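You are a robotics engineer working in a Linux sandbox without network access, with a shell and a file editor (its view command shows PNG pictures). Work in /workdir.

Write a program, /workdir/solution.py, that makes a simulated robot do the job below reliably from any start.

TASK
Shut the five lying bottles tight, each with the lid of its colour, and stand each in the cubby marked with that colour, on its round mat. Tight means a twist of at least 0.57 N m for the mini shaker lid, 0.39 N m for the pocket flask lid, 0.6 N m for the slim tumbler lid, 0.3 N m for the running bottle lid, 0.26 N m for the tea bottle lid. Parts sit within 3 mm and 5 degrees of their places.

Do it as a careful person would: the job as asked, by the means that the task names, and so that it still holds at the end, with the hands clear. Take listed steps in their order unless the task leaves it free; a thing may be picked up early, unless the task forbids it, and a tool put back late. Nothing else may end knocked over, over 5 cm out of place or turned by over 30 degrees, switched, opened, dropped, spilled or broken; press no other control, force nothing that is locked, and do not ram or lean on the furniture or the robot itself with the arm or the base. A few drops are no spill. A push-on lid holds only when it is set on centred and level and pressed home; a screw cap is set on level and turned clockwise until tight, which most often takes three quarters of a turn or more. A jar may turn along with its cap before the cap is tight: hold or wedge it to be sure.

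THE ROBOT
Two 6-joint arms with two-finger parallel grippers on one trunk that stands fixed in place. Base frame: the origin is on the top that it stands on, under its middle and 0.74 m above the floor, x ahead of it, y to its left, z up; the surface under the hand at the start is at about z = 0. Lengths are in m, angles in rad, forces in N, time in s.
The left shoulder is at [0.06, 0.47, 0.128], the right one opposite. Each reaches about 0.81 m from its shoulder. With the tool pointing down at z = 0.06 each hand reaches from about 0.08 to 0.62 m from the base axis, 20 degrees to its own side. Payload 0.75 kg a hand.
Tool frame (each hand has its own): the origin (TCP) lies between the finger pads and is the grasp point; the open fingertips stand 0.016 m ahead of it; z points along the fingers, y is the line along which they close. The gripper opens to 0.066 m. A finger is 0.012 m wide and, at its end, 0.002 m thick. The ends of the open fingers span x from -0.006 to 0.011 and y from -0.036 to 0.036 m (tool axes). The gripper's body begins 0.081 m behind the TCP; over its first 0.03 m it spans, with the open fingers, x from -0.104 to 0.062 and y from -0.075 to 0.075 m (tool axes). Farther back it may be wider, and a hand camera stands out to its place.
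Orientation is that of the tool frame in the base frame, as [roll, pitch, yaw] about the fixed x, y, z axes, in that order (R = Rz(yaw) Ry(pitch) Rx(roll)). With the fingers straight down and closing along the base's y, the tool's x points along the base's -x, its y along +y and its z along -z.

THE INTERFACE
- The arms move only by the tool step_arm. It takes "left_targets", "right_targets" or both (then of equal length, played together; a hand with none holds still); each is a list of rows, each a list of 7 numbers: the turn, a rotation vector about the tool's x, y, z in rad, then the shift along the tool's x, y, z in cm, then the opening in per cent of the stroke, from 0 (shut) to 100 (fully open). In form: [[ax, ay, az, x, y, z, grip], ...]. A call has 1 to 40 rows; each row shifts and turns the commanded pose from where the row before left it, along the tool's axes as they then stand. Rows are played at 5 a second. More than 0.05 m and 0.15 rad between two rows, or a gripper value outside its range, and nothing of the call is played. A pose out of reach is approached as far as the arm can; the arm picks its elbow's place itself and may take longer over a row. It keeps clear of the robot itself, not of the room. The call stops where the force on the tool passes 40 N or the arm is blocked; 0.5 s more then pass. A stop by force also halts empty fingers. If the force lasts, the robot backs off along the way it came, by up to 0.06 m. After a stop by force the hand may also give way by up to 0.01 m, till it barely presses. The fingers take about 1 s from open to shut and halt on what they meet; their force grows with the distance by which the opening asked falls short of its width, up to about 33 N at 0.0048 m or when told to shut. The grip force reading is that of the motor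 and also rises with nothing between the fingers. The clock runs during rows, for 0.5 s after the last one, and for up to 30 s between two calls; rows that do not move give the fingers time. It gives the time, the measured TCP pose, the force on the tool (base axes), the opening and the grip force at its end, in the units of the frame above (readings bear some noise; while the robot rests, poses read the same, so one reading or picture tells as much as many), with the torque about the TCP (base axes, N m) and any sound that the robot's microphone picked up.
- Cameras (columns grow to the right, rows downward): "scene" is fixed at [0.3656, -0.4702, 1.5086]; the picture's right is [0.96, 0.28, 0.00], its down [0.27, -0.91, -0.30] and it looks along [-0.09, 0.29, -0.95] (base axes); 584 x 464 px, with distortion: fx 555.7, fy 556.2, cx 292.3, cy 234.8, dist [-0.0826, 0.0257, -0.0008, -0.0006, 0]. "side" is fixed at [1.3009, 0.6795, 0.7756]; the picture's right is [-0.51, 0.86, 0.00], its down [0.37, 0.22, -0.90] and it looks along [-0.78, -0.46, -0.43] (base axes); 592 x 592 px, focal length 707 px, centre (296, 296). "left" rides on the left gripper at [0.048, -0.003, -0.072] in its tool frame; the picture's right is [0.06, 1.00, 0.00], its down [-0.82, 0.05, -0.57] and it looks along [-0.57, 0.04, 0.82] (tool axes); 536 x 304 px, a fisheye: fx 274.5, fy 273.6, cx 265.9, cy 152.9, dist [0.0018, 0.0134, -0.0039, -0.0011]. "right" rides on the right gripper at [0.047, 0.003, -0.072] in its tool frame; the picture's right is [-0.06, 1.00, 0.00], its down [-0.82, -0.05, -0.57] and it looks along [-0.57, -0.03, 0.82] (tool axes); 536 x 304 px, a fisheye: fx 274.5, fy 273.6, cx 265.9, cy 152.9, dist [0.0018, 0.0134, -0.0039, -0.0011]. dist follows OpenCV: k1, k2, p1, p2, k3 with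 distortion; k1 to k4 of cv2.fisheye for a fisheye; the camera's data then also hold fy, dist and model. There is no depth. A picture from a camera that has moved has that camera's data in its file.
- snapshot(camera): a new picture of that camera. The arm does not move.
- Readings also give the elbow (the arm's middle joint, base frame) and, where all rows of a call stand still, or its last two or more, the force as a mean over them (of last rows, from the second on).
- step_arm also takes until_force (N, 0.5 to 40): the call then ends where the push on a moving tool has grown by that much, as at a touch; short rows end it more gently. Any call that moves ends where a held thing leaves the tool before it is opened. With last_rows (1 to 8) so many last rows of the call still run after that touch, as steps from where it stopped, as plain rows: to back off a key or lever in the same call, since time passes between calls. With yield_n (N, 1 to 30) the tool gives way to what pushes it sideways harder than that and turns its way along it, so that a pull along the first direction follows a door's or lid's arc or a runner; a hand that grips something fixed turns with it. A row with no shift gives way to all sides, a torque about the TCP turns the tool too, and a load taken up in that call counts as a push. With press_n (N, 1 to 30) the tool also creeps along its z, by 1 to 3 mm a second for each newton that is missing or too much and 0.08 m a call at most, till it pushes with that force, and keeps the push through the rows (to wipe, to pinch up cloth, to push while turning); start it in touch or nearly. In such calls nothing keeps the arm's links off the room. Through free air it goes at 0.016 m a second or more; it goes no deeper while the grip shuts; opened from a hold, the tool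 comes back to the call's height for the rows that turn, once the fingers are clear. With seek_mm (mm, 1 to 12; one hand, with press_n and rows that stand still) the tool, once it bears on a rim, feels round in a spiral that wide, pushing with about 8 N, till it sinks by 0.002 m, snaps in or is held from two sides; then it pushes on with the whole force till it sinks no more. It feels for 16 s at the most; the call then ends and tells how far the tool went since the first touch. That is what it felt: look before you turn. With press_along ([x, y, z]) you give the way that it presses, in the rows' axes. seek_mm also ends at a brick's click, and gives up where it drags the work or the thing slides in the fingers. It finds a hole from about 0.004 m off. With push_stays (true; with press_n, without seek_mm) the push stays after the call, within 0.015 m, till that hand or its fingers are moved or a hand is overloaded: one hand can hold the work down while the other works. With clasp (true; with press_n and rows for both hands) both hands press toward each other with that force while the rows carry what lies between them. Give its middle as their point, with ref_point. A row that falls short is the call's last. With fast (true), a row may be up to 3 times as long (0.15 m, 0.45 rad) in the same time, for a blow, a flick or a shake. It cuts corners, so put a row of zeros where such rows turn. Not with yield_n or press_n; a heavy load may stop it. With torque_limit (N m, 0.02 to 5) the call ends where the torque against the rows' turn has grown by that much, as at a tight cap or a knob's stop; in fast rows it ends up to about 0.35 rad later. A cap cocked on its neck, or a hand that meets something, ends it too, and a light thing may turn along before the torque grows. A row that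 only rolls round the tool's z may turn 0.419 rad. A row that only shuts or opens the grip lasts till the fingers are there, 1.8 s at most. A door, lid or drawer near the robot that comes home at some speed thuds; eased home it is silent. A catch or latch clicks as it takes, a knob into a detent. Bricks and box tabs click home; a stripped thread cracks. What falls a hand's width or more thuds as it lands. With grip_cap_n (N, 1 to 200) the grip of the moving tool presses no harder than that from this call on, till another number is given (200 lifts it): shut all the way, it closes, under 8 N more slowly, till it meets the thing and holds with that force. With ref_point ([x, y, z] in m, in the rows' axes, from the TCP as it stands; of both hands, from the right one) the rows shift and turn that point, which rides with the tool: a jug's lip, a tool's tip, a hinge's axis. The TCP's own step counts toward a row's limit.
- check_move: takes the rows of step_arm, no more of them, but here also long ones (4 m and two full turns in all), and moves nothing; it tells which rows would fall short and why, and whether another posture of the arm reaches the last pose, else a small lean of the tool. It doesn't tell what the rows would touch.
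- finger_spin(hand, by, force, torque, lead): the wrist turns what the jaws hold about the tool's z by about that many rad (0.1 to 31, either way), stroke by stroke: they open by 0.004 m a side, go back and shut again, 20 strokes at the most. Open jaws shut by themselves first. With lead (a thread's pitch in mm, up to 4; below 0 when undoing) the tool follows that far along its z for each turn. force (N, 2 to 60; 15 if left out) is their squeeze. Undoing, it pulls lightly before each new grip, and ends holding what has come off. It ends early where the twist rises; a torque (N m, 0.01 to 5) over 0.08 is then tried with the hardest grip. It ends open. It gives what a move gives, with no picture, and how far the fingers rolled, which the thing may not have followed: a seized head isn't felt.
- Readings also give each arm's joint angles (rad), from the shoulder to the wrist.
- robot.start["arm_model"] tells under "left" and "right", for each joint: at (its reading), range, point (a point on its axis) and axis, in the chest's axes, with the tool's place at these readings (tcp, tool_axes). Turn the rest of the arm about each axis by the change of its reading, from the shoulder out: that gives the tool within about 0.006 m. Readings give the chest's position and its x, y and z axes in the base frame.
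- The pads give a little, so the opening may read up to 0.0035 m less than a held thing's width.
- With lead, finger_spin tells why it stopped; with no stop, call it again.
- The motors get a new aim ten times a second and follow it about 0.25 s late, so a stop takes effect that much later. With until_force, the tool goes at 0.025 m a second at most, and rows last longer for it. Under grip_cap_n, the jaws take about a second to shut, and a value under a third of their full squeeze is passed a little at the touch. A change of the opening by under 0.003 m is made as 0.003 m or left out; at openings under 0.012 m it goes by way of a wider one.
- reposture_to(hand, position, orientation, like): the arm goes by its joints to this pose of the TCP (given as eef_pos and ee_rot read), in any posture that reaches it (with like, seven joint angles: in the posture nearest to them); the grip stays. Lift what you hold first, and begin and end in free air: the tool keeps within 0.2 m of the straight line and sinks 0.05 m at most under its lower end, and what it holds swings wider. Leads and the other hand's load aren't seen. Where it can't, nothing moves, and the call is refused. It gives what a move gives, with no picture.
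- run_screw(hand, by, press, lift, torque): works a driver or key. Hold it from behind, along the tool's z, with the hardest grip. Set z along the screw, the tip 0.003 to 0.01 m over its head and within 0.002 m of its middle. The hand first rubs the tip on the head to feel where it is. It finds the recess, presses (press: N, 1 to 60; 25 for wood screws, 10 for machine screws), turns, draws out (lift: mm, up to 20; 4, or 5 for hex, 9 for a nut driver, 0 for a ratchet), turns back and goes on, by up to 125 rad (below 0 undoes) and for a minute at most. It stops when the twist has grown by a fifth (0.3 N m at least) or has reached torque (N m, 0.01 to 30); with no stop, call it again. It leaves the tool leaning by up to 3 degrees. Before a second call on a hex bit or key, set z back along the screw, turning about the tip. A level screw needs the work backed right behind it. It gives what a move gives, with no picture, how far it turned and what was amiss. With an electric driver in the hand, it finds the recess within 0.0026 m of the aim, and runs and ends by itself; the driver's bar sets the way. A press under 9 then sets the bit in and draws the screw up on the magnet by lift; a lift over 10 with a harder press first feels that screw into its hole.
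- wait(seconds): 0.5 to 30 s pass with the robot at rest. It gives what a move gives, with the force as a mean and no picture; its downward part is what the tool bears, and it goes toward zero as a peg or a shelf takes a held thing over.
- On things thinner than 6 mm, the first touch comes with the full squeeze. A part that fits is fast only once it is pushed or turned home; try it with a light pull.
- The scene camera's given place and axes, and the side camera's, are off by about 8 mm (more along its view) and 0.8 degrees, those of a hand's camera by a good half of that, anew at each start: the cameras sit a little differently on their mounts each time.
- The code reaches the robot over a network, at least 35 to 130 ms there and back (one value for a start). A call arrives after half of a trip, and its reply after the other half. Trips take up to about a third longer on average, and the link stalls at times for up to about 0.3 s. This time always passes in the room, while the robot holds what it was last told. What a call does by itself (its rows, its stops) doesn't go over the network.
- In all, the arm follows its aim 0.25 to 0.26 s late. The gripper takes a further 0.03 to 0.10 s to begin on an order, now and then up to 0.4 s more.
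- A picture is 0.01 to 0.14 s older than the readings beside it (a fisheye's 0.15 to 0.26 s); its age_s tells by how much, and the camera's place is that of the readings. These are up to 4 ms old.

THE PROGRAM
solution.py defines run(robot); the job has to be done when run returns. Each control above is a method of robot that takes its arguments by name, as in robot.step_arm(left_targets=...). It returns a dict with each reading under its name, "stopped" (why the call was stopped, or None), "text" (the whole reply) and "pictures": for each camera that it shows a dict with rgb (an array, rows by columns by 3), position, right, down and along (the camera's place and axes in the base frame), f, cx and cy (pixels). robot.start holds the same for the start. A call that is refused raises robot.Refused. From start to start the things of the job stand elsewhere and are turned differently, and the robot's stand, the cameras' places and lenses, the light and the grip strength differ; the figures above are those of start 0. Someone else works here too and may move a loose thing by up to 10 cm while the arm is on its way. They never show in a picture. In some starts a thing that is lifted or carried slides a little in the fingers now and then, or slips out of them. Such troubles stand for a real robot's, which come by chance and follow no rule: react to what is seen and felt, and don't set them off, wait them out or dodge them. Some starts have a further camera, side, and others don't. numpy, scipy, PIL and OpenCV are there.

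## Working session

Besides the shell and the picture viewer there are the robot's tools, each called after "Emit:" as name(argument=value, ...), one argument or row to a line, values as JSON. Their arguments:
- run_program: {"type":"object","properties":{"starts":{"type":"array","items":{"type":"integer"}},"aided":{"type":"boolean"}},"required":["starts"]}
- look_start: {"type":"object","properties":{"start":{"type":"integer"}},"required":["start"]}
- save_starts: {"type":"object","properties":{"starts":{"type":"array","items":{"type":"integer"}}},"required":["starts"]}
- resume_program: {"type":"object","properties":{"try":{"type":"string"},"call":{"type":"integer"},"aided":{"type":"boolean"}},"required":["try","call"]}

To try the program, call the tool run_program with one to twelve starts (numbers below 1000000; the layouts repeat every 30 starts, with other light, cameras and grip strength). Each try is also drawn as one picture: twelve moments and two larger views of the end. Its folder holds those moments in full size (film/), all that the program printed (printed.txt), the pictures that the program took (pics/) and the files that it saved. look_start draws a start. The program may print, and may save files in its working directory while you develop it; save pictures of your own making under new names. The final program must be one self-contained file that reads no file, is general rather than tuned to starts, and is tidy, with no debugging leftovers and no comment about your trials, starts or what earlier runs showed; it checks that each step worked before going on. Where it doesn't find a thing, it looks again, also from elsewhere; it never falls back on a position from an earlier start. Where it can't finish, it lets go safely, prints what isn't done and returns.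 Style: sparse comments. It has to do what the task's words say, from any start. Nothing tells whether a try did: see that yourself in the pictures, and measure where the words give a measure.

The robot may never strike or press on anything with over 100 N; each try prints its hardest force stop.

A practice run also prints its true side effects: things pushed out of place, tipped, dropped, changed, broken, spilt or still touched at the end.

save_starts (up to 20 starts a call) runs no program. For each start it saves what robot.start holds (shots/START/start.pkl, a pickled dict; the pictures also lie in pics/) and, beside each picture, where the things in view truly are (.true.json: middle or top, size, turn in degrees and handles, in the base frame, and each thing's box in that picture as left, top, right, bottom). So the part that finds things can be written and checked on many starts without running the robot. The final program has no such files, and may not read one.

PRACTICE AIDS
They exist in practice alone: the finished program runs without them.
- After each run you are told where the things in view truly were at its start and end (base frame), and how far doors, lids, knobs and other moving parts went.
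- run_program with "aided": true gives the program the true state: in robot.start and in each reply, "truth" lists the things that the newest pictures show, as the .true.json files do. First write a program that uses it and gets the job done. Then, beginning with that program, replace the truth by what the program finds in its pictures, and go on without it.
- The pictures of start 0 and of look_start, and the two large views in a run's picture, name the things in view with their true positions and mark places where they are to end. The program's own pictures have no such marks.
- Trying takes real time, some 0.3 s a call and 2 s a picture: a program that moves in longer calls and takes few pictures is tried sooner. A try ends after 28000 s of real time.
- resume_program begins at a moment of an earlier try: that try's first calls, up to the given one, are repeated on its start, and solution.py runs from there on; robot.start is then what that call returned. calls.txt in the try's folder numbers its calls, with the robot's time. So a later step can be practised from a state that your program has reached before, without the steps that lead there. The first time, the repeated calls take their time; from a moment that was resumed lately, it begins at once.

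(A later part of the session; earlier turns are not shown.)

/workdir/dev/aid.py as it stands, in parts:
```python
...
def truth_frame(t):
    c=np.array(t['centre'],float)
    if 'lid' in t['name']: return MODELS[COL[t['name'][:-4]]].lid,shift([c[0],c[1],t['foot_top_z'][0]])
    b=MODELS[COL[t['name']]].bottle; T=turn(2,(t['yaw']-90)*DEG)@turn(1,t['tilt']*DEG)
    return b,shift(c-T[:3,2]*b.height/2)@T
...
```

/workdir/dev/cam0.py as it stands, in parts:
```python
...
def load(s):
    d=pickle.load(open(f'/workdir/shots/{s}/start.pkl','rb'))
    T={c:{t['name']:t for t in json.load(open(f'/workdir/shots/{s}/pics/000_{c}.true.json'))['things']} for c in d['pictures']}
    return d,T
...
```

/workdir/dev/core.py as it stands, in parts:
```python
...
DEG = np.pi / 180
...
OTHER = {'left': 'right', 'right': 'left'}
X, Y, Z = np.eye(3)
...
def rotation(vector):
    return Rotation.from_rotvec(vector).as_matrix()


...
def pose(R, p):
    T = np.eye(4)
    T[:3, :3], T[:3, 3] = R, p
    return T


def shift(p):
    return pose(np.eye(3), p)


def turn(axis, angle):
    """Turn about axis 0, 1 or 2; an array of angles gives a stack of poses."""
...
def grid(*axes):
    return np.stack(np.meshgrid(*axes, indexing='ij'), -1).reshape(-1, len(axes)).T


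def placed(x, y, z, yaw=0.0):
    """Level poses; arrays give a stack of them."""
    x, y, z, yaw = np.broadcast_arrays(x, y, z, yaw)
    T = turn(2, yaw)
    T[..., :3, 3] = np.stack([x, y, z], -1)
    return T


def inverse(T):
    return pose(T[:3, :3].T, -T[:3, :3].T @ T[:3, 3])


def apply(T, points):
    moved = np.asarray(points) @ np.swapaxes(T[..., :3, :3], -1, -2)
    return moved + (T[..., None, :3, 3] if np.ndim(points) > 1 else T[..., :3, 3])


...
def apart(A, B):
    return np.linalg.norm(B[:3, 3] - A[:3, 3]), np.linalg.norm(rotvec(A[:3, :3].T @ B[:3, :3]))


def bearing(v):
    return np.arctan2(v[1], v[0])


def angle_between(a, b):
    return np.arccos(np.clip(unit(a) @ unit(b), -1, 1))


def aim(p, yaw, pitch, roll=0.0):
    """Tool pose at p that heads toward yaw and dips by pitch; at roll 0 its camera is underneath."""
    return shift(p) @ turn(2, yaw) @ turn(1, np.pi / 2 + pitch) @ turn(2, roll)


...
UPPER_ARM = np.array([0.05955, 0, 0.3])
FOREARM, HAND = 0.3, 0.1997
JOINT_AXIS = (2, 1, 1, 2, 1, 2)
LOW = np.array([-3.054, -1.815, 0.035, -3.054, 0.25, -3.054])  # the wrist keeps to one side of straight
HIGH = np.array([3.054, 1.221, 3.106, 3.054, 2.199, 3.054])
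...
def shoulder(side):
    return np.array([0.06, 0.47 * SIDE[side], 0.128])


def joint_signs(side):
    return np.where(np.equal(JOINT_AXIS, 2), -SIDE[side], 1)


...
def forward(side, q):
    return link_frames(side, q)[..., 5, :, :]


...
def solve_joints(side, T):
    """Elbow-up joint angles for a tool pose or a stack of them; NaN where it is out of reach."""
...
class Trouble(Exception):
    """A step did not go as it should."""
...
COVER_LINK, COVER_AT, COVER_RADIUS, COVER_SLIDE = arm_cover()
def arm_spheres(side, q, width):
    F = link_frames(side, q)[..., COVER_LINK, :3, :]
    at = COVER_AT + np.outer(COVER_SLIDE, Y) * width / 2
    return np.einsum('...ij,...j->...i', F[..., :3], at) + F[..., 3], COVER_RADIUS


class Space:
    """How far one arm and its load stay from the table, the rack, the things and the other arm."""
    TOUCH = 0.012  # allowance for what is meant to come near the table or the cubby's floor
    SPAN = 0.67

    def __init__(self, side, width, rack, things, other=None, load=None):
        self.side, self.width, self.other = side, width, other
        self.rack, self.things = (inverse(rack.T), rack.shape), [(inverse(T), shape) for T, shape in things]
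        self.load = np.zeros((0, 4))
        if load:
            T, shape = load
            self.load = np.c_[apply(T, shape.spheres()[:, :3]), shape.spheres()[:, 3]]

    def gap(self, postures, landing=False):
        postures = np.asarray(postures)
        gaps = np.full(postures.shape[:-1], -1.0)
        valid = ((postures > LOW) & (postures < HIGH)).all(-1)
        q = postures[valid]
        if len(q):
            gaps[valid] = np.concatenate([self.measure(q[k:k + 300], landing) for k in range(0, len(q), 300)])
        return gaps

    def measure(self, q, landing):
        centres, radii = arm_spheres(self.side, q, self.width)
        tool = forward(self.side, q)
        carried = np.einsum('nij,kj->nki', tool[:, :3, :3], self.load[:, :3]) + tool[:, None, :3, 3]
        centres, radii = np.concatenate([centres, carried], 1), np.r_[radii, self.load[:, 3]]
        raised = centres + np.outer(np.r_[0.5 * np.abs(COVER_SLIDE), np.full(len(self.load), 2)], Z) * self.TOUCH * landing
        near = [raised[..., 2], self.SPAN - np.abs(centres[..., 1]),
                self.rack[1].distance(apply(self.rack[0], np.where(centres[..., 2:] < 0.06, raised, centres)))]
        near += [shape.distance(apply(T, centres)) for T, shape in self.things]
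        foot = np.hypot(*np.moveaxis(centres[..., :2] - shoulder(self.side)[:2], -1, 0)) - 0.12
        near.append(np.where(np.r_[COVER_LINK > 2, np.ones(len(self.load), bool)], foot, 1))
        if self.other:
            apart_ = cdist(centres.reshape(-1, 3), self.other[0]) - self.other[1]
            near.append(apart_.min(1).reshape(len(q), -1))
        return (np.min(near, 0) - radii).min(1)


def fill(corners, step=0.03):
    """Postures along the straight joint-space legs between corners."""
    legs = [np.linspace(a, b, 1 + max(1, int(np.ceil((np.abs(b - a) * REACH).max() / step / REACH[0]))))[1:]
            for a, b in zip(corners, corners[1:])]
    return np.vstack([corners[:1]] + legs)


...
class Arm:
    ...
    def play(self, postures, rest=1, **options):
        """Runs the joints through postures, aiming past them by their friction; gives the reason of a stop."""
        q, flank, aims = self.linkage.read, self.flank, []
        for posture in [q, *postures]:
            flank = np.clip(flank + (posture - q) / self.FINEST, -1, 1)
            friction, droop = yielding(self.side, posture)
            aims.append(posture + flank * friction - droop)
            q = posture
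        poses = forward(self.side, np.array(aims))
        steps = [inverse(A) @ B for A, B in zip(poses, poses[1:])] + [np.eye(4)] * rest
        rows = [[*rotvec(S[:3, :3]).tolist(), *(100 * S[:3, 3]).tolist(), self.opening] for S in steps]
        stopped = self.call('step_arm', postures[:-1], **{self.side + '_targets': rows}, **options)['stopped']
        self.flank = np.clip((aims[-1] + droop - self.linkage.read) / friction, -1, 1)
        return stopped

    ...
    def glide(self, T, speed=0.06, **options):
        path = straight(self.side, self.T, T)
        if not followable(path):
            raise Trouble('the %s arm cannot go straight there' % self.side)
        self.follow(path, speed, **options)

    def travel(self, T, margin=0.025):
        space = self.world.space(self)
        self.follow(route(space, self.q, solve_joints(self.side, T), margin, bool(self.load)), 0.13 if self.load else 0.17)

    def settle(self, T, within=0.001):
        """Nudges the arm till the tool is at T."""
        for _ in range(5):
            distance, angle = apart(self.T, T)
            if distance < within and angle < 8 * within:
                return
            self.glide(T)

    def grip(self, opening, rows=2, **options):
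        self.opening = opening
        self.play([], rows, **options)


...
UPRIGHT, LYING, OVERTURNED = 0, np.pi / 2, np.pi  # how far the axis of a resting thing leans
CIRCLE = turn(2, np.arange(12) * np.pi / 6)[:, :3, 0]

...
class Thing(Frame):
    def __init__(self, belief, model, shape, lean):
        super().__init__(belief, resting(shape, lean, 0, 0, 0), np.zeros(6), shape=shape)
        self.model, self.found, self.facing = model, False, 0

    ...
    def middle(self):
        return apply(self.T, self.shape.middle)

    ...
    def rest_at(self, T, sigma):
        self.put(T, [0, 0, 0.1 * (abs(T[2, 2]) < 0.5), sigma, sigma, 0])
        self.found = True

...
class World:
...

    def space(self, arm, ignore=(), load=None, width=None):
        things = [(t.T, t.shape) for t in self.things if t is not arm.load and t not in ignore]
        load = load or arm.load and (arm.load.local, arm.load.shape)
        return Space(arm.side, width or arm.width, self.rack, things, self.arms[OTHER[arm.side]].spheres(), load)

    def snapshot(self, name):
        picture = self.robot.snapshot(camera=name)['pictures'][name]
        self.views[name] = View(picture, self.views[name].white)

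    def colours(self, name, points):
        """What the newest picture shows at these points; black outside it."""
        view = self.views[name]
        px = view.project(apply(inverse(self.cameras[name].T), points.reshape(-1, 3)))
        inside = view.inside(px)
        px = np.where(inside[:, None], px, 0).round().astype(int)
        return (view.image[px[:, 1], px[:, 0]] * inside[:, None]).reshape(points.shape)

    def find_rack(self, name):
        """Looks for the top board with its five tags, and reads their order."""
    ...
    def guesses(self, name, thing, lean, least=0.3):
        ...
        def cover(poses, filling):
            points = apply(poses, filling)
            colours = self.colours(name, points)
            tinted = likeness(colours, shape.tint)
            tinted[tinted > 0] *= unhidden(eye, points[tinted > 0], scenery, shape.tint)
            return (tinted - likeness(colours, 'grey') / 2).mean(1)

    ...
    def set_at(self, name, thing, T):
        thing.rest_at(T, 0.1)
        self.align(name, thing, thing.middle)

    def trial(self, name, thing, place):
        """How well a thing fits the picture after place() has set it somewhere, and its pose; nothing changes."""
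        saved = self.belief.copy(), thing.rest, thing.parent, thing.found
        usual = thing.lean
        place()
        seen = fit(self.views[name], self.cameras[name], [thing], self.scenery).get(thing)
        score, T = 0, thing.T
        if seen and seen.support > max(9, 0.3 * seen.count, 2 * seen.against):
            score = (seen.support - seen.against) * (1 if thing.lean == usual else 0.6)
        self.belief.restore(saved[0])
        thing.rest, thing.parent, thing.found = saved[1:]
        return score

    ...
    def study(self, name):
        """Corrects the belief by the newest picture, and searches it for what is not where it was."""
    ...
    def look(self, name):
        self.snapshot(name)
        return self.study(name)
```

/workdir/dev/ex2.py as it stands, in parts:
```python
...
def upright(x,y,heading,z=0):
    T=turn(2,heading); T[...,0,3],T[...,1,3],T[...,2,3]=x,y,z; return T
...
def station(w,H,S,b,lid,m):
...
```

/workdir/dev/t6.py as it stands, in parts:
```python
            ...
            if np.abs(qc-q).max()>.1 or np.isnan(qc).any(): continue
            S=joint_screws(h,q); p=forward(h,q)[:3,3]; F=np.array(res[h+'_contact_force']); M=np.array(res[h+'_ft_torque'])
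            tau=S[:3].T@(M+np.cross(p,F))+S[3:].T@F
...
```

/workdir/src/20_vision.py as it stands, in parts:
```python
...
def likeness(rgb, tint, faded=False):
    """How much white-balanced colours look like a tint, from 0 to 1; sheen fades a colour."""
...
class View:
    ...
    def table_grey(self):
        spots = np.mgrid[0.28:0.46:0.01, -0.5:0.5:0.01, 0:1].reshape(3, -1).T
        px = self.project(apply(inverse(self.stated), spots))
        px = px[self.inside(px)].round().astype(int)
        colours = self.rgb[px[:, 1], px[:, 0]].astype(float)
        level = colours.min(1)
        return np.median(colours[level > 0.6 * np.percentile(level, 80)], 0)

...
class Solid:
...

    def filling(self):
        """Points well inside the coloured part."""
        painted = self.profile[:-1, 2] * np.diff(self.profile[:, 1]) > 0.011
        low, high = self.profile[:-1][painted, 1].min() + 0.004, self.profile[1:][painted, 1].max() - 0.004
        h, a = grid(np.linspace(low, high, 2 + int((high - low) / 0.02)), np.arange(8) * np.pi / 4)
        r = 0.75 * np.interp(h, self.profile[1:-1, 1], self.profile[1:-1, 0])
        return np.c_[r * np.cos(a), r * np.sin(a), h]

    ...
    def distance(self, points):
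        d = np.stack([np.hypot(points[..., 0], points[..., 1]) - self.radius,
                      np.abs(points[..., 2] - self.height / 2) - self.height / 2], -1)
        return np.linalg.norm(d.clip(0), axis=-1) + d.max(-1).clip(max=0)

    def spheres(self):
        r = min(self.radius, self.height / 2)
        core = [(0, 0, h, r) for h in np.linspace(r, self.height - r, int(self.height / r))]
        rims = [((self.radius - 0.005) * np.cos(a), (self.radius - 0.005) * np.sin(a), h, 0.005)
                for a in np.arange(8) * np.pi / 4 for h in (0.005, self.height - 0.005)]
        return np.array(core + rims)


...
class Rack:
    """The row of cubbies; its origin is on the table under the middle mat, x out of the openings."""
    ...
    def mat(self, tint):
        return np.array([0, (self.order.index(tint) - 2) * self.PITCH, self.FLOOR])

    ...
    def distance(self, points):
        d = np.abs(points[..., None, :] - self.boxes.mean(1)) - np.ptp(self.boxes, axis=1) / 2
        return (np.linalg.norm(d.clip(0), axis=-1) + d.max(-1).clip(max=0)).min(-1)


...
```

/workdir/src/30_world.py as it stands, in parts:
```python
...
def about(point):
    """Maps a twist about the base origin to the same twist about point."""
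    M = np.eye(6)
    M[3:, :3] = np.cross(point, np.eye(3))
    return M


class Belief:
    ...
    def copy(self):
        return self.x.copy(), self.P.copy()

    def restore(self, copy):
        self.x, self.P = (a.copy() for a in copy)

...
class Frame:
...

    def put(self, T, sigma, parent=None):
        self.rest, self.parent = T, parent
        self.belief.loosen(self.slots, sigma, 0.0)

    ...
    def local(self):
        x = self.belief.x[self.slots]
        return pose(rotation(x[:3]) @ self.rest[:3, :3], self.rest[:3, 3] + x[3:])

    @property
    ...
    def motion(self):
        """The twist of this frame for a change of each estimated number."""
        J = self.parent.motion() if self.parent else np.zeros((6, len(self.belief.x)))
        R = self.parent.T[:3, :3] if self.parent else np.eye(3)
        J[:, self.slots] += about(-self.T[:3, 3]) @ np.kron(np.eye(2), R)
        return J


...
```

```bash
cd /workdir; python3 - <<'EOF'
p='src/30_world.py'; s=open(p).read()
s=s.replace('''    def put(self, T, sigma, parent=None):
        self.rest, self.parent = T, parent
''','''    def put(self, T, sigma, parent=None, pivot=None):
        self.rest, self.parent, self.pivot = T, parent, T[:3, 3] if pivot is None else pivot
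''')
s=s.replace('''        return pose(rotation(x[:3]) @ self.rest[:3, :3], self.rest[:3, 3] + x[3:])
''','''        return pose(rotation(x[:3]), self.pivot + x[3:]) @ shift(-self.pivot) @ self.rest
''')
s=s.replace('''        R = self.parent.T[:3, :3] if self.parent else np.eye(3)
        J[:, self.slots] += about(-self.T[:3, 3]) @ np.kron(np.eye(2), R)
''','''        base = self.parent.T if self.parent else np.eye(4)
        pivot = apply(base, self.pivot + self.belief.x[self.slots[3:]])
        J[:, self.slots] += about(-pivot) @ np.kron(np.eye(2), base[:3, :3])
''')
open(p,'w').write(s)

p='src/10_geometry.py'; s=open(p).read()
s=s.replace('''def angle_between(a, b):''','''def level(heading):
    return turn(2, heading)[..., :3, 0]


def twirled(T, toward):
    """T turned about its own z till its x points as nearly toward as it can."""
    local = toward @ T[:3, :3]
    return T @ turn(2, np.arctan2(local[..., 1], local[..., 0]))


def angle_between(a, b):''')
open(p,'w').write(s)

p='src/20_vision.py'; s=open(p).read()
s=s.replace("        level = colours.min(1)\n        return np.median(colours[level > 0.6 * np.percentile(level, 80)], 0)","        least = colours.min(1)\n        return np.median(colours[least > 0.6 * np.percentile(least, 80)], 0)")
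s=s.replace('''    def filling(self):''','''    def girth(self, height):
        return 2 * np.interp(height, self.profile[1:-1, 1], self.profile[1:-1, 0])

    def filling(self):''')
s=s.replace("r = 0.75 * np.interp(h, self.profile[1:-1, 1], self.profile[1:-1, 0])","r = 0.375 * self.girth(h)")
open(p,'w').write(s)

p='src/40_motion.py'; s=open(p).read()
a=s.index('class Space:'); b=s.index('def fill(')
s=s[:a]+'''class Space:
    """How far one arm and its load stay from the table, the rack, the things and the other arm."""
    SPAN = 0.67

    def __init__(self, side, width, rack, things, other=None, load=None):
        self.side, self.width, self.other = side, width, other
        self.rack, self.things = (inverse(rack.T), rack.shape), [(inverse(T), shape) for T, shape in things]
        self.load = np.zeros((0, 4))
        if load:
            T, shape = load
            self.load = np.c_[apply(T, shape.spheres()[:, :3]), shape.spheres()[:, 3]]

    def gap(self, postures, landing=False):
        """At a landing the fingers and the load are meant to come near the table or the cubby's floor."""
        postures = np.asarray(postures)
        gaps = np.full(postures.shape[:-1], -1.0)
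        valid = ((postures > LOW) & (postures < HIGH)).all(-1)
        q = postures[valid]
        if len(q):
            gaps[valid] = np.concatenate([self.measure(q[k:k + 300], landing) for k in range(0, len(q), 300)])
        return gaps

    def measure(self, q, landing):
        centres, radii = arm_spheres(self.side, q, self.width)
        centres = np.concatenate([centres, apply(forward(self.side, q), self.load[:, :3])], 1)
        radii, carried = np.r_[radii, self.load[:, 3]], np.ones(len(self.load), bool)
        raised = centres + Z * 0.03 * (landing & np.r_[COVER_SLIDE != 0, carried] & (centres[..., 2] < 0.06))[..., None]
        near = [raised[..., 2], self.SPAN - np.abs(centres[..., 1]), self.rack[1].distance(apply(self.rack[0], raised))]
        near += [shape.distance(apply(T, centres)) for T, shape in self.things]
        foot = np.linalg.norm(centres[..., :2] - shoulder(self.side)[:2], axis=-1) - 0.12
        near.append(np.where(np.r_[COVER_LINK > 2, carried], foot, 1))
        if self.other:
            near.append((cdist(centres.reshape(-1, 3), self.other[0]) - self.other[1]).min(1).reshape(len(q), -1))
        return (np.min(near, 0) - radii).min(1)

    def rating(self, poses, stretch=0.75):
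        """The gap at landing poses, less a charge for a stretched arm and for joints near their ends."""
        q = solve_joints(self.side, poses)
        spare = np.minimum(q - LOW, HIGH - q).min(-1)
        charge = 0.25 * (stretch - q[..., 2]).clip(0) ** 2 + 0.1 * (0.12 - spare).clip(0)
        gap = self.gap(q, True)
        return np.minimum(gap, 0.02 + 0.05 * (gap - 0.02)) - np.nan_to_num(charge)


'''+s[b:]
s=s.replace('''        self.flank = np.clip((aims[-1] + droop - self.linkage.read) / friction, -1, 1)
''','''        aimed = self.linkage.read if stopped or 'press_n' in options else aims[-1]
        self.flank = np.clip((aimed + droop - self.linkage.read) / friction, -1, 1)
''')
s=s.replace('''        space = self.world.space(self)
''','''        space = self.world.space(self.side, [self.load], self.width, self.load and (self.load.local, self.load.shape), True)
''')
s=s.replace('''    def grip(self, opening, rows=2, **options):
        self.opening = opening
        self.play([], rows, **options)''','''    def grip(self, width):
        self.opening = min(100.0, 100 * float(width) / OPEN)
        self.play([])''')
open(p,'w').write(s)
p='src/10_geometry.py'; s=open(p).read()
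s=s.replace("FOREARM, HAND = 0.3, 0.1997","FOREARM, HAND, OPEN = 0.3, 0.1997, 0.066")
open(p,'w').write(s)

p='src/50_scene.py'; s=open(p).read()
a=s.index('    def space(self'); b=s.index('    def snapshot')
s=s[:a]+'''    def space(self, side, ignore=(), width=OPEN, load=None, other_arm=False):
        things = [(t.T, t.shape) for t in self.things if t not in ignore]
        return Space(side, width, self.rack, things, other_arm and self.arms[OTHER[side]].spheres(), load)

'''+s[b:]
s=s.replace("tinted = likeness(colours, shape.tint)\n","tinted = (likeness(colours, shape.tint) + 2 * likeness(colours, shape.tint, True)) / 3\n")
s=s.replace("saved = self.belief.copy(), thing.rest, thing.parent, thing.found\n        usual = thing.lean","saved, state, usual = self.belief.copy(), dict(vars(thing)), thing.lean")
s=s.replace("        self.belief.restore(saved[0])\n        thing.rest, thing.parent, thing.found = saved[1:]\n","        self.belief.restore(saved)\n        vars(thing).update(state)\n")
s=s.replace("score, T = 0, thing.T\n","score = 0\n").replace("has set it somewhere, and its pose; nothing changes.","has set it somewhere; nothing changes.")
s=s.replace("self.put(T, [0, 0, 0.1 * (abs(T[2, 2]) < 0.5), sigma, sigma, 0])","self.put(T, [0, 0, 0.1 * (abs(T[2, 2]) < 0.5), sigma, sigma, 0], pivot=apply(T, self.shape.middle))")
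s=s.replace("self.model, self.found, self.facing = model, False, 0","self.model, self.facing, self.moves = model, 0, 0\n        self.found = self.tight = self.shelved = False")
s=s.replace("CIRCLE = turn(2, np.arange(12) * np.pi / 6)[:, :3, 0]","CIRCLE = level(np.arange(12) * np.pi / 6)")
open(p,'w').write(s)
EOF
cat > src/55_plans.py <<'EOF'


# ---------------------------------------------------------------- plans
# A grip is a tool pose in a round thing's frame; it heads along the frame's x, which may be twirled at will.

HEADINGS = np.arange(24) * 15 * DEG
SWEEP = np.linspace(90, -90, 7) * DEG  # headings of a screwing stroke that keep the hand's bulge off the rack
FEASIBLE = 0.002


def grip_at(height, pitch, camera_on_top=False, short=0.0):
    return aim([0, 0, height], 0, pitch * DEG, np.pi * camera_on_top) @ shift(-Z * short)


def crown_grip(thing):
    """From straight above, on a lid."""
    return grip_at(thing.model.skirt + thing.model.seat * (thing.shape is thing.model.shut) - 0.003, 90)


def holding_grips(bottle):
    return [grip_at(bottle.model.bottle.height - 0.055, pitch) for pitch in (3, 10)]


def carrying_grips(thing):
    model = thing.model
    if thing.shape is model.lid:
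        return [grip_at(model.skirt - 0.004, pitch, top) for pitch in (90, 70, 50) for top in (False, True)]
    if thing.shape is model.bottle or thing.lean == LYING:
        return [grip_at(thing.shape.height / 2 + 0.015, pitch, top) for pitch in (10, 25) for top in (False, True)]
    return [crown_grip(thing)] + [grip_at(0.1, pitch, top) for pitch in (15, 40) for top in (False, True)]


def release_width(thing, grip):
    return thing.shape.girth(grip[2, 3]) + 0.008


def rate_stand(world, side, thing, grip, poses, ignore=()):
    """How well an arm can take a thing at these poses, or set it there."""
    ignore, tools = [thing, *ignore], poses @ grip
    empty, loaded = (world.space(side, ignore, OPEN, load) for load in (None, (inverse(grip), thing.shape)))
    scores = loaded.rating(tools)
    good = scores > 0
    scores[good] = np.min([scores[good], empty.rating(tools[good] @ shift(-Z * 0.045), 0.55),
                           loaded.rating(shift(Z * 0.025) @ tools[good], 0.55)], 0)
    return scores


def plan_pick(world, side, thing, grip, ignore=()):
    """The best way for the thing's x to point when it is gripped, and its rating."""
    toward = -Z[None] if thing.lean == LYING else level(HEADINGS)
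    scores = rate_stand(world, side, thing, grip, twirled(thing.T, toward), ignore)
    return scores.max(), toward[scores.argmax()]


def plan_shutting(world, bottle):
    """Which arm holds the bottle, by which grip and where, while the other screws the lid on."""
    model, lid = bottle.model, world.lids.get(bottle.model.tint)
    best = (-1, None)
    for holder, screwer in OTHER.items():
        picks = [(plan_pick(world, holder, bottle, grip)[0], grip) for grip in holding_grips(bottle)]
        fetch = plan_pick(world, screwer, lid, crown_grip(lid))[0] if lid else 1
        if min(fetch, max(score for score, _ in picks)) < FEASIBLE:
            continue
        x, y = grid(np.arange(0.3, 0.44, 0.01), np.arange(-0.02, 0.13, 0.01) * SIDE[screwer])
        above = world.space(screwer, [bottle, lid])
        strokes = np.min([above.rating(placed(x, y, 0, SWEEP[:, None]) @ grip_at(height + model.skirt, 90), stretch)
                          for height, stretch in ((model.seat, 0.75), (model.seat + 0.035, 0.55))], (0, 1))
        k, heading = grid(np.flatnonzero(strokes > 0), np.arange(70, 171, 10) * DEG * SIDE[screwer])
        k = k.astype(int)
        poses = placed(x[k], y[k], 0, heading)
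        for pick, grip in picks if len(k) else ():
            scores = np.minimum(strokes[k], rate_stand(world, holder, bottle, grip, poses, [lid]))
            score = min(scores.max(), pick + 0.005, fetch + 0.005) if pick >= FEASIBLE else -1
            best = max(best, (score, (bottle, holder, grip, poses[scores.argmax()])), key=lambda plan: plan[0])
    return best


def lane(place, grip, way, shares):
    """Tool poses from a bottle's place in a cubby (share 0) out to the open (share 1)."""
    swing, dip, rise = way
    late = (1.5 * shares - 0.5).clip(0)
    out = placed(-0.085 * shares, 0, rise * shares)
    return place @ turn(2, swing * late) @ out @ grip @ turn(1, -dip * shares)


def cubby(world, bottle, heading):
    return world.rack.T @ placed(*world.rack.shape.mat(bottle.model.tint), np.pi + heading)


def plan_lane(world, side, bottle, grip, place, loaded):
    """The best way into a cubby with the bottle, or out of it with the fingers just clear of it."""
    if loaded:
        space = world.space(side, [bottle], bottle.shape.girth(grip[2, 3]), (inverse(grip), bottle.shape))
    else:
        space = world.space(side, [bottle], release_width(bottle, grip))
    ways = grid(np.array([0, -20, 20, -40, 40]) * DEG, np.array([0, 8, 16]) * DEG, [0.012, 0.03]).T
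    poses = np.array([lane(place, grip, way, np.linspace(0.125, 1, 8)) for way in ways])
    ratings = space.rating(poses, 0.6)
    scores = ratings.min(1) + 0.1 * ratings[:, -1] - np.abs(ways) @ [0.001, 0.003, 0]
    return ratings[scores.argmax()].min(), ways[scores.argmax()]


def plan_shelving(world, bottle):
    """Which arm stands a shut bottle in its cubby, by which grip and heading."""
    model, finals = bottle.model, []
    headings = np.array([0, -3, 3, -6, 6]) * DEG
    heights = (0.08, 0.1, model.seat + model.skirt / 2)
    for side, height, pitch in itertools.product(SIDE, heights, range(10, 46, 5)):
        grip = grip_at(height + 0.004 * (pitch > 20), pitch, True, 0.006)
        space = world.space(side, [bottle], release_width(bottle, grip), (inverse(grip), bottle.shape))
        scores = space.rating(cubby(world, bottle, headings) @ grip)
        finals.append((scores.max(), side, grip, headings[scores.argmax()]))
    best = (-1, None)
    for score, side, grip, heading in sorted(finals, key=lambda final: -final[0]):
        if score > max(best[0], 0):
            score = min(score, plan_pick(world, side, bottle, grip)[0])
        for loaded in (True, False):
            if score > max(best[0], 0):
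                score = min(score, plan_lane(world, side, bottle, grip, cubby(world, bottle, heading), loaded)[0])
        best = max(best, (score, (bottle, side, grip, heading)), key=lambda plan: plan[0])
    return best


def free_spots(world, thing):
    """Places on the table for a thing, and how well each keeps it out of the way."""
    x, y = grid(np.arange(0.2, 0.48, 0.03), np.arange(-0.6, 0.61, 0.03))
    points = np.c_[x, y, 0 * x + 0.02]
    room = np.min([t.shape.distance(apply(inverse(t.T), points)) for t in world.scenery if t is not thing], 0)
    room -= thing.shape.radius
    ahead, aside, _ = apply(inverse(world.rack.T), points).T
    if thing.shape is thing.model.lid:
        merit = np.minimum(room, 0.05) + np.minimum(np.abs(y), 0.25) / 2 + np.minimum(ahead, 0.15) / 4
    else:
        merit = np.minimum(room, 0.12) + np.minimum(np.abs(aside), 0.47) / 2
    usable = (room > 0.025) & ((ahead > 0) | (np.abs(aside) > Rack.HALF))
    return x[usable], y[usable], merit[usable]


def plan_spot(world, side, thing, grip):
    """Where an arm best stands a thing, so that the arm that needs it next can take it."""
    model = thing.model
    x, y, merit = free_spots(world, thing)
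    if thing.shape is model.lid:
        user, next_grip = 'left' if world.bottles[model.tint].middle[1] < 0 else 'right', crown_grip(thing)
    elif thing.tight:
        user, next_grip = 'left' if cubby(world, thing, 0)[1, 3] > -0.03 else 'right', grip_at(0.1, 20, True)
    else:
        user, next_grip = side, holding_grips(thing)[-1]
    poses = placed(x[:, None], y[:, None], 0, HEADINGS[::2])
    wanted = rate_stand(world, user, thing, next_grip, poses).max(1)
    poses, merit = poses[wanted > 0], (merit + 4 * wanted)[wanted > 0]
    scores = rate_stand(world, side, thing, grip, poses)
    value = np.where(scores > FEASIBLE, 4 * scores + merit[:, None], -1)
    return (value.max(), poses.reshape(-1, 4, 4)[value.argmax()]) if value.size else (-1, None)


def plan_moving(world, thing):
    """Which arm moves a thing out of the way, and by which grip."""
    picks = [(plan_pick(world, side, thing, grip)[0] - 0.003 * abs(grip[0, 2]), side, grip)
             for side in SIDE for grip in carrying_grips(thing)]
    best = (-1, None)
    for side in SIDE:
        ranked = sorted((pick for pick in picks if pick[1] == side), key=lambda pick: -pick[0])
        for score, _, grip in ranked[:2]:
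            if score > 0:
                value = plan_spot(world, side, thing, grip)[0]
                best = max(best, (value + 4 * score if value > 0 else -1, (thing, side, grip)), key=lambda plan: plan[0])
    return best
EOF
python3 dev/build.py; cat > dev/p1.py <<'EOF'
from core import *
import pickle,json,time,sys
from aid import truth_frame
class R: pass
def world(s):
    r=R(); r.start=pickle.load(open('/workdir/shots/%d/start.pkl'%s,'rb')); w=World(r); w.find_rack('scene')
    tr={}
    import glob
    for f in glob.glob('/workdir/shots/%d/pics/*.true.json'%s):
        j=json.load(open(f)); j=j if isinstance(j,list) else j['things']
        tr.update({t['name']:t for t in j})
    for t in w.wanted:
        nm=t.model.name+' lid'*int(t.shape.height<.05)
        if nm in tr: t.rest_at(truth_frame(tr[nm])[1],.001)
        else: print('no truth',nm)
    return w
if __name__=='__main__':
  for s in map(int,sys.argv[1].split(',')):
    w=world(s); print(s,w.rack.T[:2,3].round(3),[(t.model.tint[:2],t.middle[:2].round(2).tolist()) for t in w.things])
EOF
cd dev; python3 p1.py 0,1,2,3,4,5,6,7,8,9,10,11,12,13,14,15,16,17,18,19,20,21,22,23,24,25,26,27,28,29 | cut -c1-60
```

```text
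0 [0.23 0.05] [('pi', [0.36, -0.4]), ('bl', [0.4, 0.34]), ('
1 [0.22 0.01] [('pi', [0.43, -0.41]), ('bl', [0.38, 0.29]), 
2 [0.19 0.02] [('pi', [0.34, -0.41]), ('bl', [0.43, 0.31]), 
3 [0.22 0.  ] [('pi', [0.3, -0.41]), ('bl', [0.41, 0.28]), (
4 [0.19 0.06] [('pi', [0.38, -0.38]), ('bl', [0.39, 0.36]), 
5 [ 0.2  -0.01] [('pi', [0.34, -0.43]), ('bl', [0.4, 0.29]),
6 [ 0.14 -0.  ] [('pi', [0.35, -0.42]), ('bl', [0.34, 0.29])
7 [0.17 0.01] [('pi', [0.27, -0.41]), ('bl', [0.37, 0.32]), 
8 [ 0.23 -0.  ] [('pi', [0.32, -0.47]), ('bl', [0.37, 0.3]),
9 [0.25 0.03] [('pi', [0.43, -0.36]), ('bl', [0.39, 0.34]), 
10 [0.21 0.02] [('pi', [0.28, -0.4]), ('bl', [0.41, 0.31]), 
11 [0.22 0.07] [('pi', [0.27, -0.35]), ('bl', [0.41, 0.34]),
12 [0.21 0.  ] [('pi', [0.3, -0.42]), ('bl', [0.39, 0.29]), 
13 [0.21 0.  ] [('pi', [0.43, -0.44]), ('bl', [0.41, 0.28]),
14 [0.18 0.01] [('pi', [0.35, -0.46]), ('bl', [0.32, 0.31]),
15 [0.18 0.01] [('pi', [0.37, -0.39]), ('bl', [0.33, 0.3]), 
16 [ 0.19 -0.  ] [('pi', [0.36, -0.44]), ('bl', [0.4, 0.3]),
17 [0.21 0.06] [('pi', [0.34, -0.42]), ('bl', [0.37, 0.37]),
18 [ 0.25 -0.02] [('pi', [0.3, -0.42]), ('bl', [0.42, 0.28])
19 [0.2  0.01] [('pi', [0.32, -0.41]), ('bl', [0.41, 0.31]),
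20 [ 0.17 -0.  ] [('pi', [0.36, -0.46]), ('bl', [0.37, 0.3])
21 [0.2  0.07] [('pi', [0.36, -0.39]), ('bl', [0.43, 0.35]),
22 [0.18 0.01] [('pi', [0.32, -0.41]), ('bl', [0.38, 0.28]),
23 [0.19 0.01] [('pi', [0.36, -0.43]), ('bl', [0.36, 0.32]),
24 [ 0.22 -0.01] [('pi', [0.33, -0.45]), ('bl', [0.38, 0.28]
25 [0.21 0.01] [('pi', [0.38, -0.42]), ('bl', [0.43, 0.3]), 
26 [0.21 0.08] [('pi', [0.33, -0.45]), ('bl', [0.38, 0.34]),
27 [0.19 0.02] [('pi', [0.37, -0.41]), ('bl', [0.36, 0.34]),
28 [0.22 0.01] [('pi', [0.32, -0.41]), ('bl', [0.36, 0.3]), 
29 [0.21 0.01] [('pi', [0.3, -0.48]), ('bl', [0.43, 0.3]), (
```

```bash
cd /workdir; cat > src/60_task.py <<'EOF'


# ---------------------------------------------------------------- the steps of the job

def parked(side):
    return aim([0.27, 0.55 * SIDE[side], 0.3], 0, 90 * DEG)


def lookouts(side):
    s = SIDE[side]
    return [aim([0.38, 0.37 * s, 0.24], 0, 105 * DEG), aim([0.38, 0.12 * s, 0.25], -60 * s * DEG, 90 * DEG, -1.2 * s)]


class Job:
    def __init__(self, robot):
        self.world = World(robot)
        self.arms, self.bottles, self.lids = self.world.arms, self.world.bottles, self.world.lids

    # ------------------------------------------------------------ looking

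    def park(self, *arms):
        for arm in arms or self.arms.values():
            if apart(arm.T, parked(arm.side))[0] > 0.06:
                arm.travel(parked(arm.side))

    def survey(self):
        world = self.world
        fixed = [name for name in world.cameras if name not in SIDE]
        for name in fixed:
            if not world.rack.shape.order:
                world.find_rack(name)
        self.park()
        for name in fixed:
            if name == fixed[0] or not all(thing.found for thing in world.wanted):
                world.snapshot(name)
                if world.rack.shape.order or world.find_rack(name):
                    world.study(name)
        for arm in self.arms.values():
            for T in lookouts(arm.side):
                arm.travel(T)
                world.snapshot(arm.side)
                if world.rack.shape.order or world.find_rack(arm.side):
                    world.study(arm.side)
            self.park(arm)
        if not world.rack.shape.order:
            raise Trouble('the cubbies are not in sight')

    def watch(self, arm, thing):
        """Looks at a thing through a hand's camera; it has to be there."""
        for _ in range(2):
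            seen = self.world.look(arm.side).get(thing)
            if thing.found and (not seen or seen.support > 0.5 * seen.against):
                return
        if not thing.parent:
            thing.found = False
        raise Trouble('the %s is not where it should be' % thing.name)

    # ------------------------------------------------------------ taking and setting down

    def close_on(self, arm, thing, grip, toward):
        """Shuts the fingers on a thing that lies between them."""
        arm.settle(twirled(thing.T, toward) @ grip)
        arm.grip(0)
        if abs(arm.width + 0.001 - thing.shape.girth(grip[2, 3])) > 0.004:
            raise Trouble('the %s hand did not get hold of the %s' % (arm.side, thing.name))
        self.attach(arm, thing, grip, toward)

    def attach(self, arm, thing, grip, toward):
        T = inverse(arm.T) @ twirled(thing.T, toward)
        centred = apply(T, Z * grip[2, 3])
        T = shift(centred * [1, 0, 1]) @ pose(rotation(-T[1, 2] * np.cross(T[:3, 2], Y)), 0) @ shift(-centred) @ T
        thing.put(T, [0.3 * DEG, 0.8 * DEG, 0.3 * DEG, 0.0012, 0.0003, 0.0012], arm.tool, np.zeros(3))
        arm.load = thing

    def release(self, arm, width=OPEN, floor=0.0):
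        """Lets go of a thing that stands upright."""
        thing = arm.load
        arm.grip(width)
        arm.load, foot = None, thing.T[:3, 3]
        self.world.set_at(arm.side, thing, placed(*foot[:2], floor, bearing(thing.T[:3, 0])))

    def pick(self, arm, thing, grip):
        """Comes at a thing by sight, planning anew if it has been moved, and lifts it."""
        for _ in range(4):
            score, toward = plan_pick(self.world, arm.side, thing, grip)
            if score < 0:
                break
            planned, lean = thing.T, thing.lean

            def stays():
                self.watch(arm, thing)
                return (thing.lean == lean and angle_between(thing.T[:3, 2], planned[:3, 2]) < 0.2
                        and np.linalg.norm(thing.middle - apply(planned, thing.shape.middle)) < 0.02)

            def short_by(distance):
                return twirled(thing.T, toward) @ grip @ shift(-Z * distance)

            clear = 0.045 if thing.shape is thing.model.lid or abs(grip[2, 2]) > 0.99 else 0.06
            arm.travel(short_by(clear), 0.015)
            if not stays():
                continue
            arm.glide(short_by(clear - 0.012))
            if not stays():
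                continue
            arm.settle(short_by(clear - 0.015), 0.002)
            arm.glide(short_by(0), 0.04)
            if not stays():
                arm.glide(arm.T @ shift(-Z * clear))
                continue
            self.close_on(arm, thing, grip, toward)
            arm.glide(shift(Z * 0.025) @ arm.T)
            self.watch(arm, thing)
            return
        raise Trouble('the %s hand cannot take the %s' % (arm.side, thing.name))

    def lower(self, arm, T):
        """Lowers the load from just over the pose T till it is borne."""
        thing, start = arm.load, T @ inverse(arm.load.local)
        for depth in np.arange(0.002, 0.012, 0.003):
            arm.glide(shift(-Z * depth) @ start, 0.03)
            if arm.T[2, 3] > start[2, 3] - depth + 0.0015:
                return
        raise Trouble('the %s meets nothing to stand on' % thing.name)

    def stand(self, arm, T):
        """Carries the load to the upright pose T and lets go of it there."""
        thing = arm.load
        arm.travel(shift(Z * 0.025) @ T @ inverse(thing.local), 0.015)
        self.watch(arm, thing)
        arm.glide(shift(Z * 0.006) @ T @ inverse(thing.local))
        self.lower(arm, T)
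        self.release(arm)

    def move(self, thing, side, grip):
        arm = self.arms[side]
        thing.moves += 1
        self.park(self.arms[OTHER[side]])
        self.pick(arm, thing, grip)
        self.put_aside(arm)

    def put_aside(self, arm):
        thing = arm.load
        value, T = plan_spot(self.world, arm.side, thing, inverse(thing.local))
        if value < 0:
            raise Trouble('no place for the %s' % thing.name)
        self.stand(arm, T)
        arm.glide(arm.T @ shift(-Z * 0.05))
        self.watch(arm, thing)

    # ------------------------------------------------------------ shutting a bottle

    def shut(self, bottle, side, grip, station):
        holder, screwer, model = self.arms[side], self.arms[OTHER[side]], bottle.model
        lid = self.lids.get(model.tint)
        if lid:
            self.park(holder)
            self.pick(screwer, lid, crown_grip(lid))
            screwer.travel(self.waiting_pose(screwer), 0.015)
        else:
            self.park(screwer)
        self.pick(holder, bottle, grip)
        self.stand(holder, station)
        self.watch(holder, bottle)
        self.close_on(holder, bottle, grip, station[:3, 0])
        if lid:
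            self.set_on(screwer, bottle, lid)
        else:
            screwer.travel(self.crown(bottle, SWEEP[0], 0.035), 0.01)
            self.watch(screwer, bottle)
        self.screw(screwer, bottle)
        screwer.glide(shift(Z * 0.035) @ screwer.T)
        self.release(holder)
        holder.glide(holder.T @ shift(-Z * 0.055))
        self.watch(holder, bottle)

    def waiting_pose(self, arm):
        poses = placed(*grid([0.34, 0.38, 0.42], np.array([0.18, 0.24, 0.3]) * SIDE[arm.side]), 0.19) @ grip_at(0, 90)
        space = self.world.space(arm.side, [arm.load], arm.width, (arm.load.local, arm.load.shape))
        return poses[space.rating(poses).argmax()]

    def crown(self, bottle, heading, above=0.0):
        return twirled(bottle.T, level(heading)) @ shift(Z * above) @ crown_grip(bottle)

    def set_on(self, arm, bottle, lid):
        """Sets the held lid on the bottle's neck."""
        world, model = self.world, bottle.model
        heading = 20 * DEG * SIDE[arm.side]

        def over(height, aside=0.0):
            mouth = twirled(bottle.T, level(heading)) @ shift([0, aside, bottle.shape.height + height])
            return mouth @ inverse(lid.local)

        def depth():
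            return bottle.shape.height - apply(inverse(bottle.T), lid.T[:3, 3])[2]

        arm.travel(over(0.014, 0.04 * SIDE[arm.side]), 0.01)
        self.watch(arm, bottle)
        arm.glide(over(0.008))
        for _ in range(2):
            self.watch(arm, lid)
            arm.settle(over(0.005))
        arm.glide(over(-0.008), 0.02)
        if depth() < 0.0055:
            arm.play([], 2, press_n=6, seek_mm=5)
        if depth() < 0.0055:
            arm.glide(over(0.015))
            raise Trouble('the %s does not go onto the neck' % lid.name)
        arm.grip(OPEN)
        arm.load, bottle.shape = None, model.shut
        del world.lids[model.tint]

    def stroke(self, arm, angle, **options):
        """Rolls the wrist clockwise, sinking by the thread's lead; gives how far it turned and whether it stopped."""
        start, count = arm.linkage.read, int(np.ceil(abs(angle) / 0.12))
        shares = np.arange(1, count + 1) / count
        tools = forward(arm.side, start) @ placed(0, 0, shares * angle * LEAD / (2 * np.pi), shares * angle)
        stopped = arm.play(solve_joints(arm.side, tools), **options)
        return (arm.linkage.read[5] - start[5]) * joint_signs(arm.side)[5], stopped

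    def twist(self, arm):
        return -np.array(self.world.reading[arm.side + '_ft_torque']) @ -arm.T[:3, 2] * -1

    def screw(self, arm, bottle):
        """Turns the lid, stroke by stroke, till it takes its twist."""
        turned, model = 0, bottle.model
        while turned < 7 * np.pi:
            sunk = LEAD * max(0, 1.4 - turned / (2 * np.pi))
            for heading in np.arange(bearing(-arm.T[:3, 0]) + 0.3, SWEEP[0], 0.3):
                pass
            raise NotImplementedError
EOF
```

```text
(no output)
```

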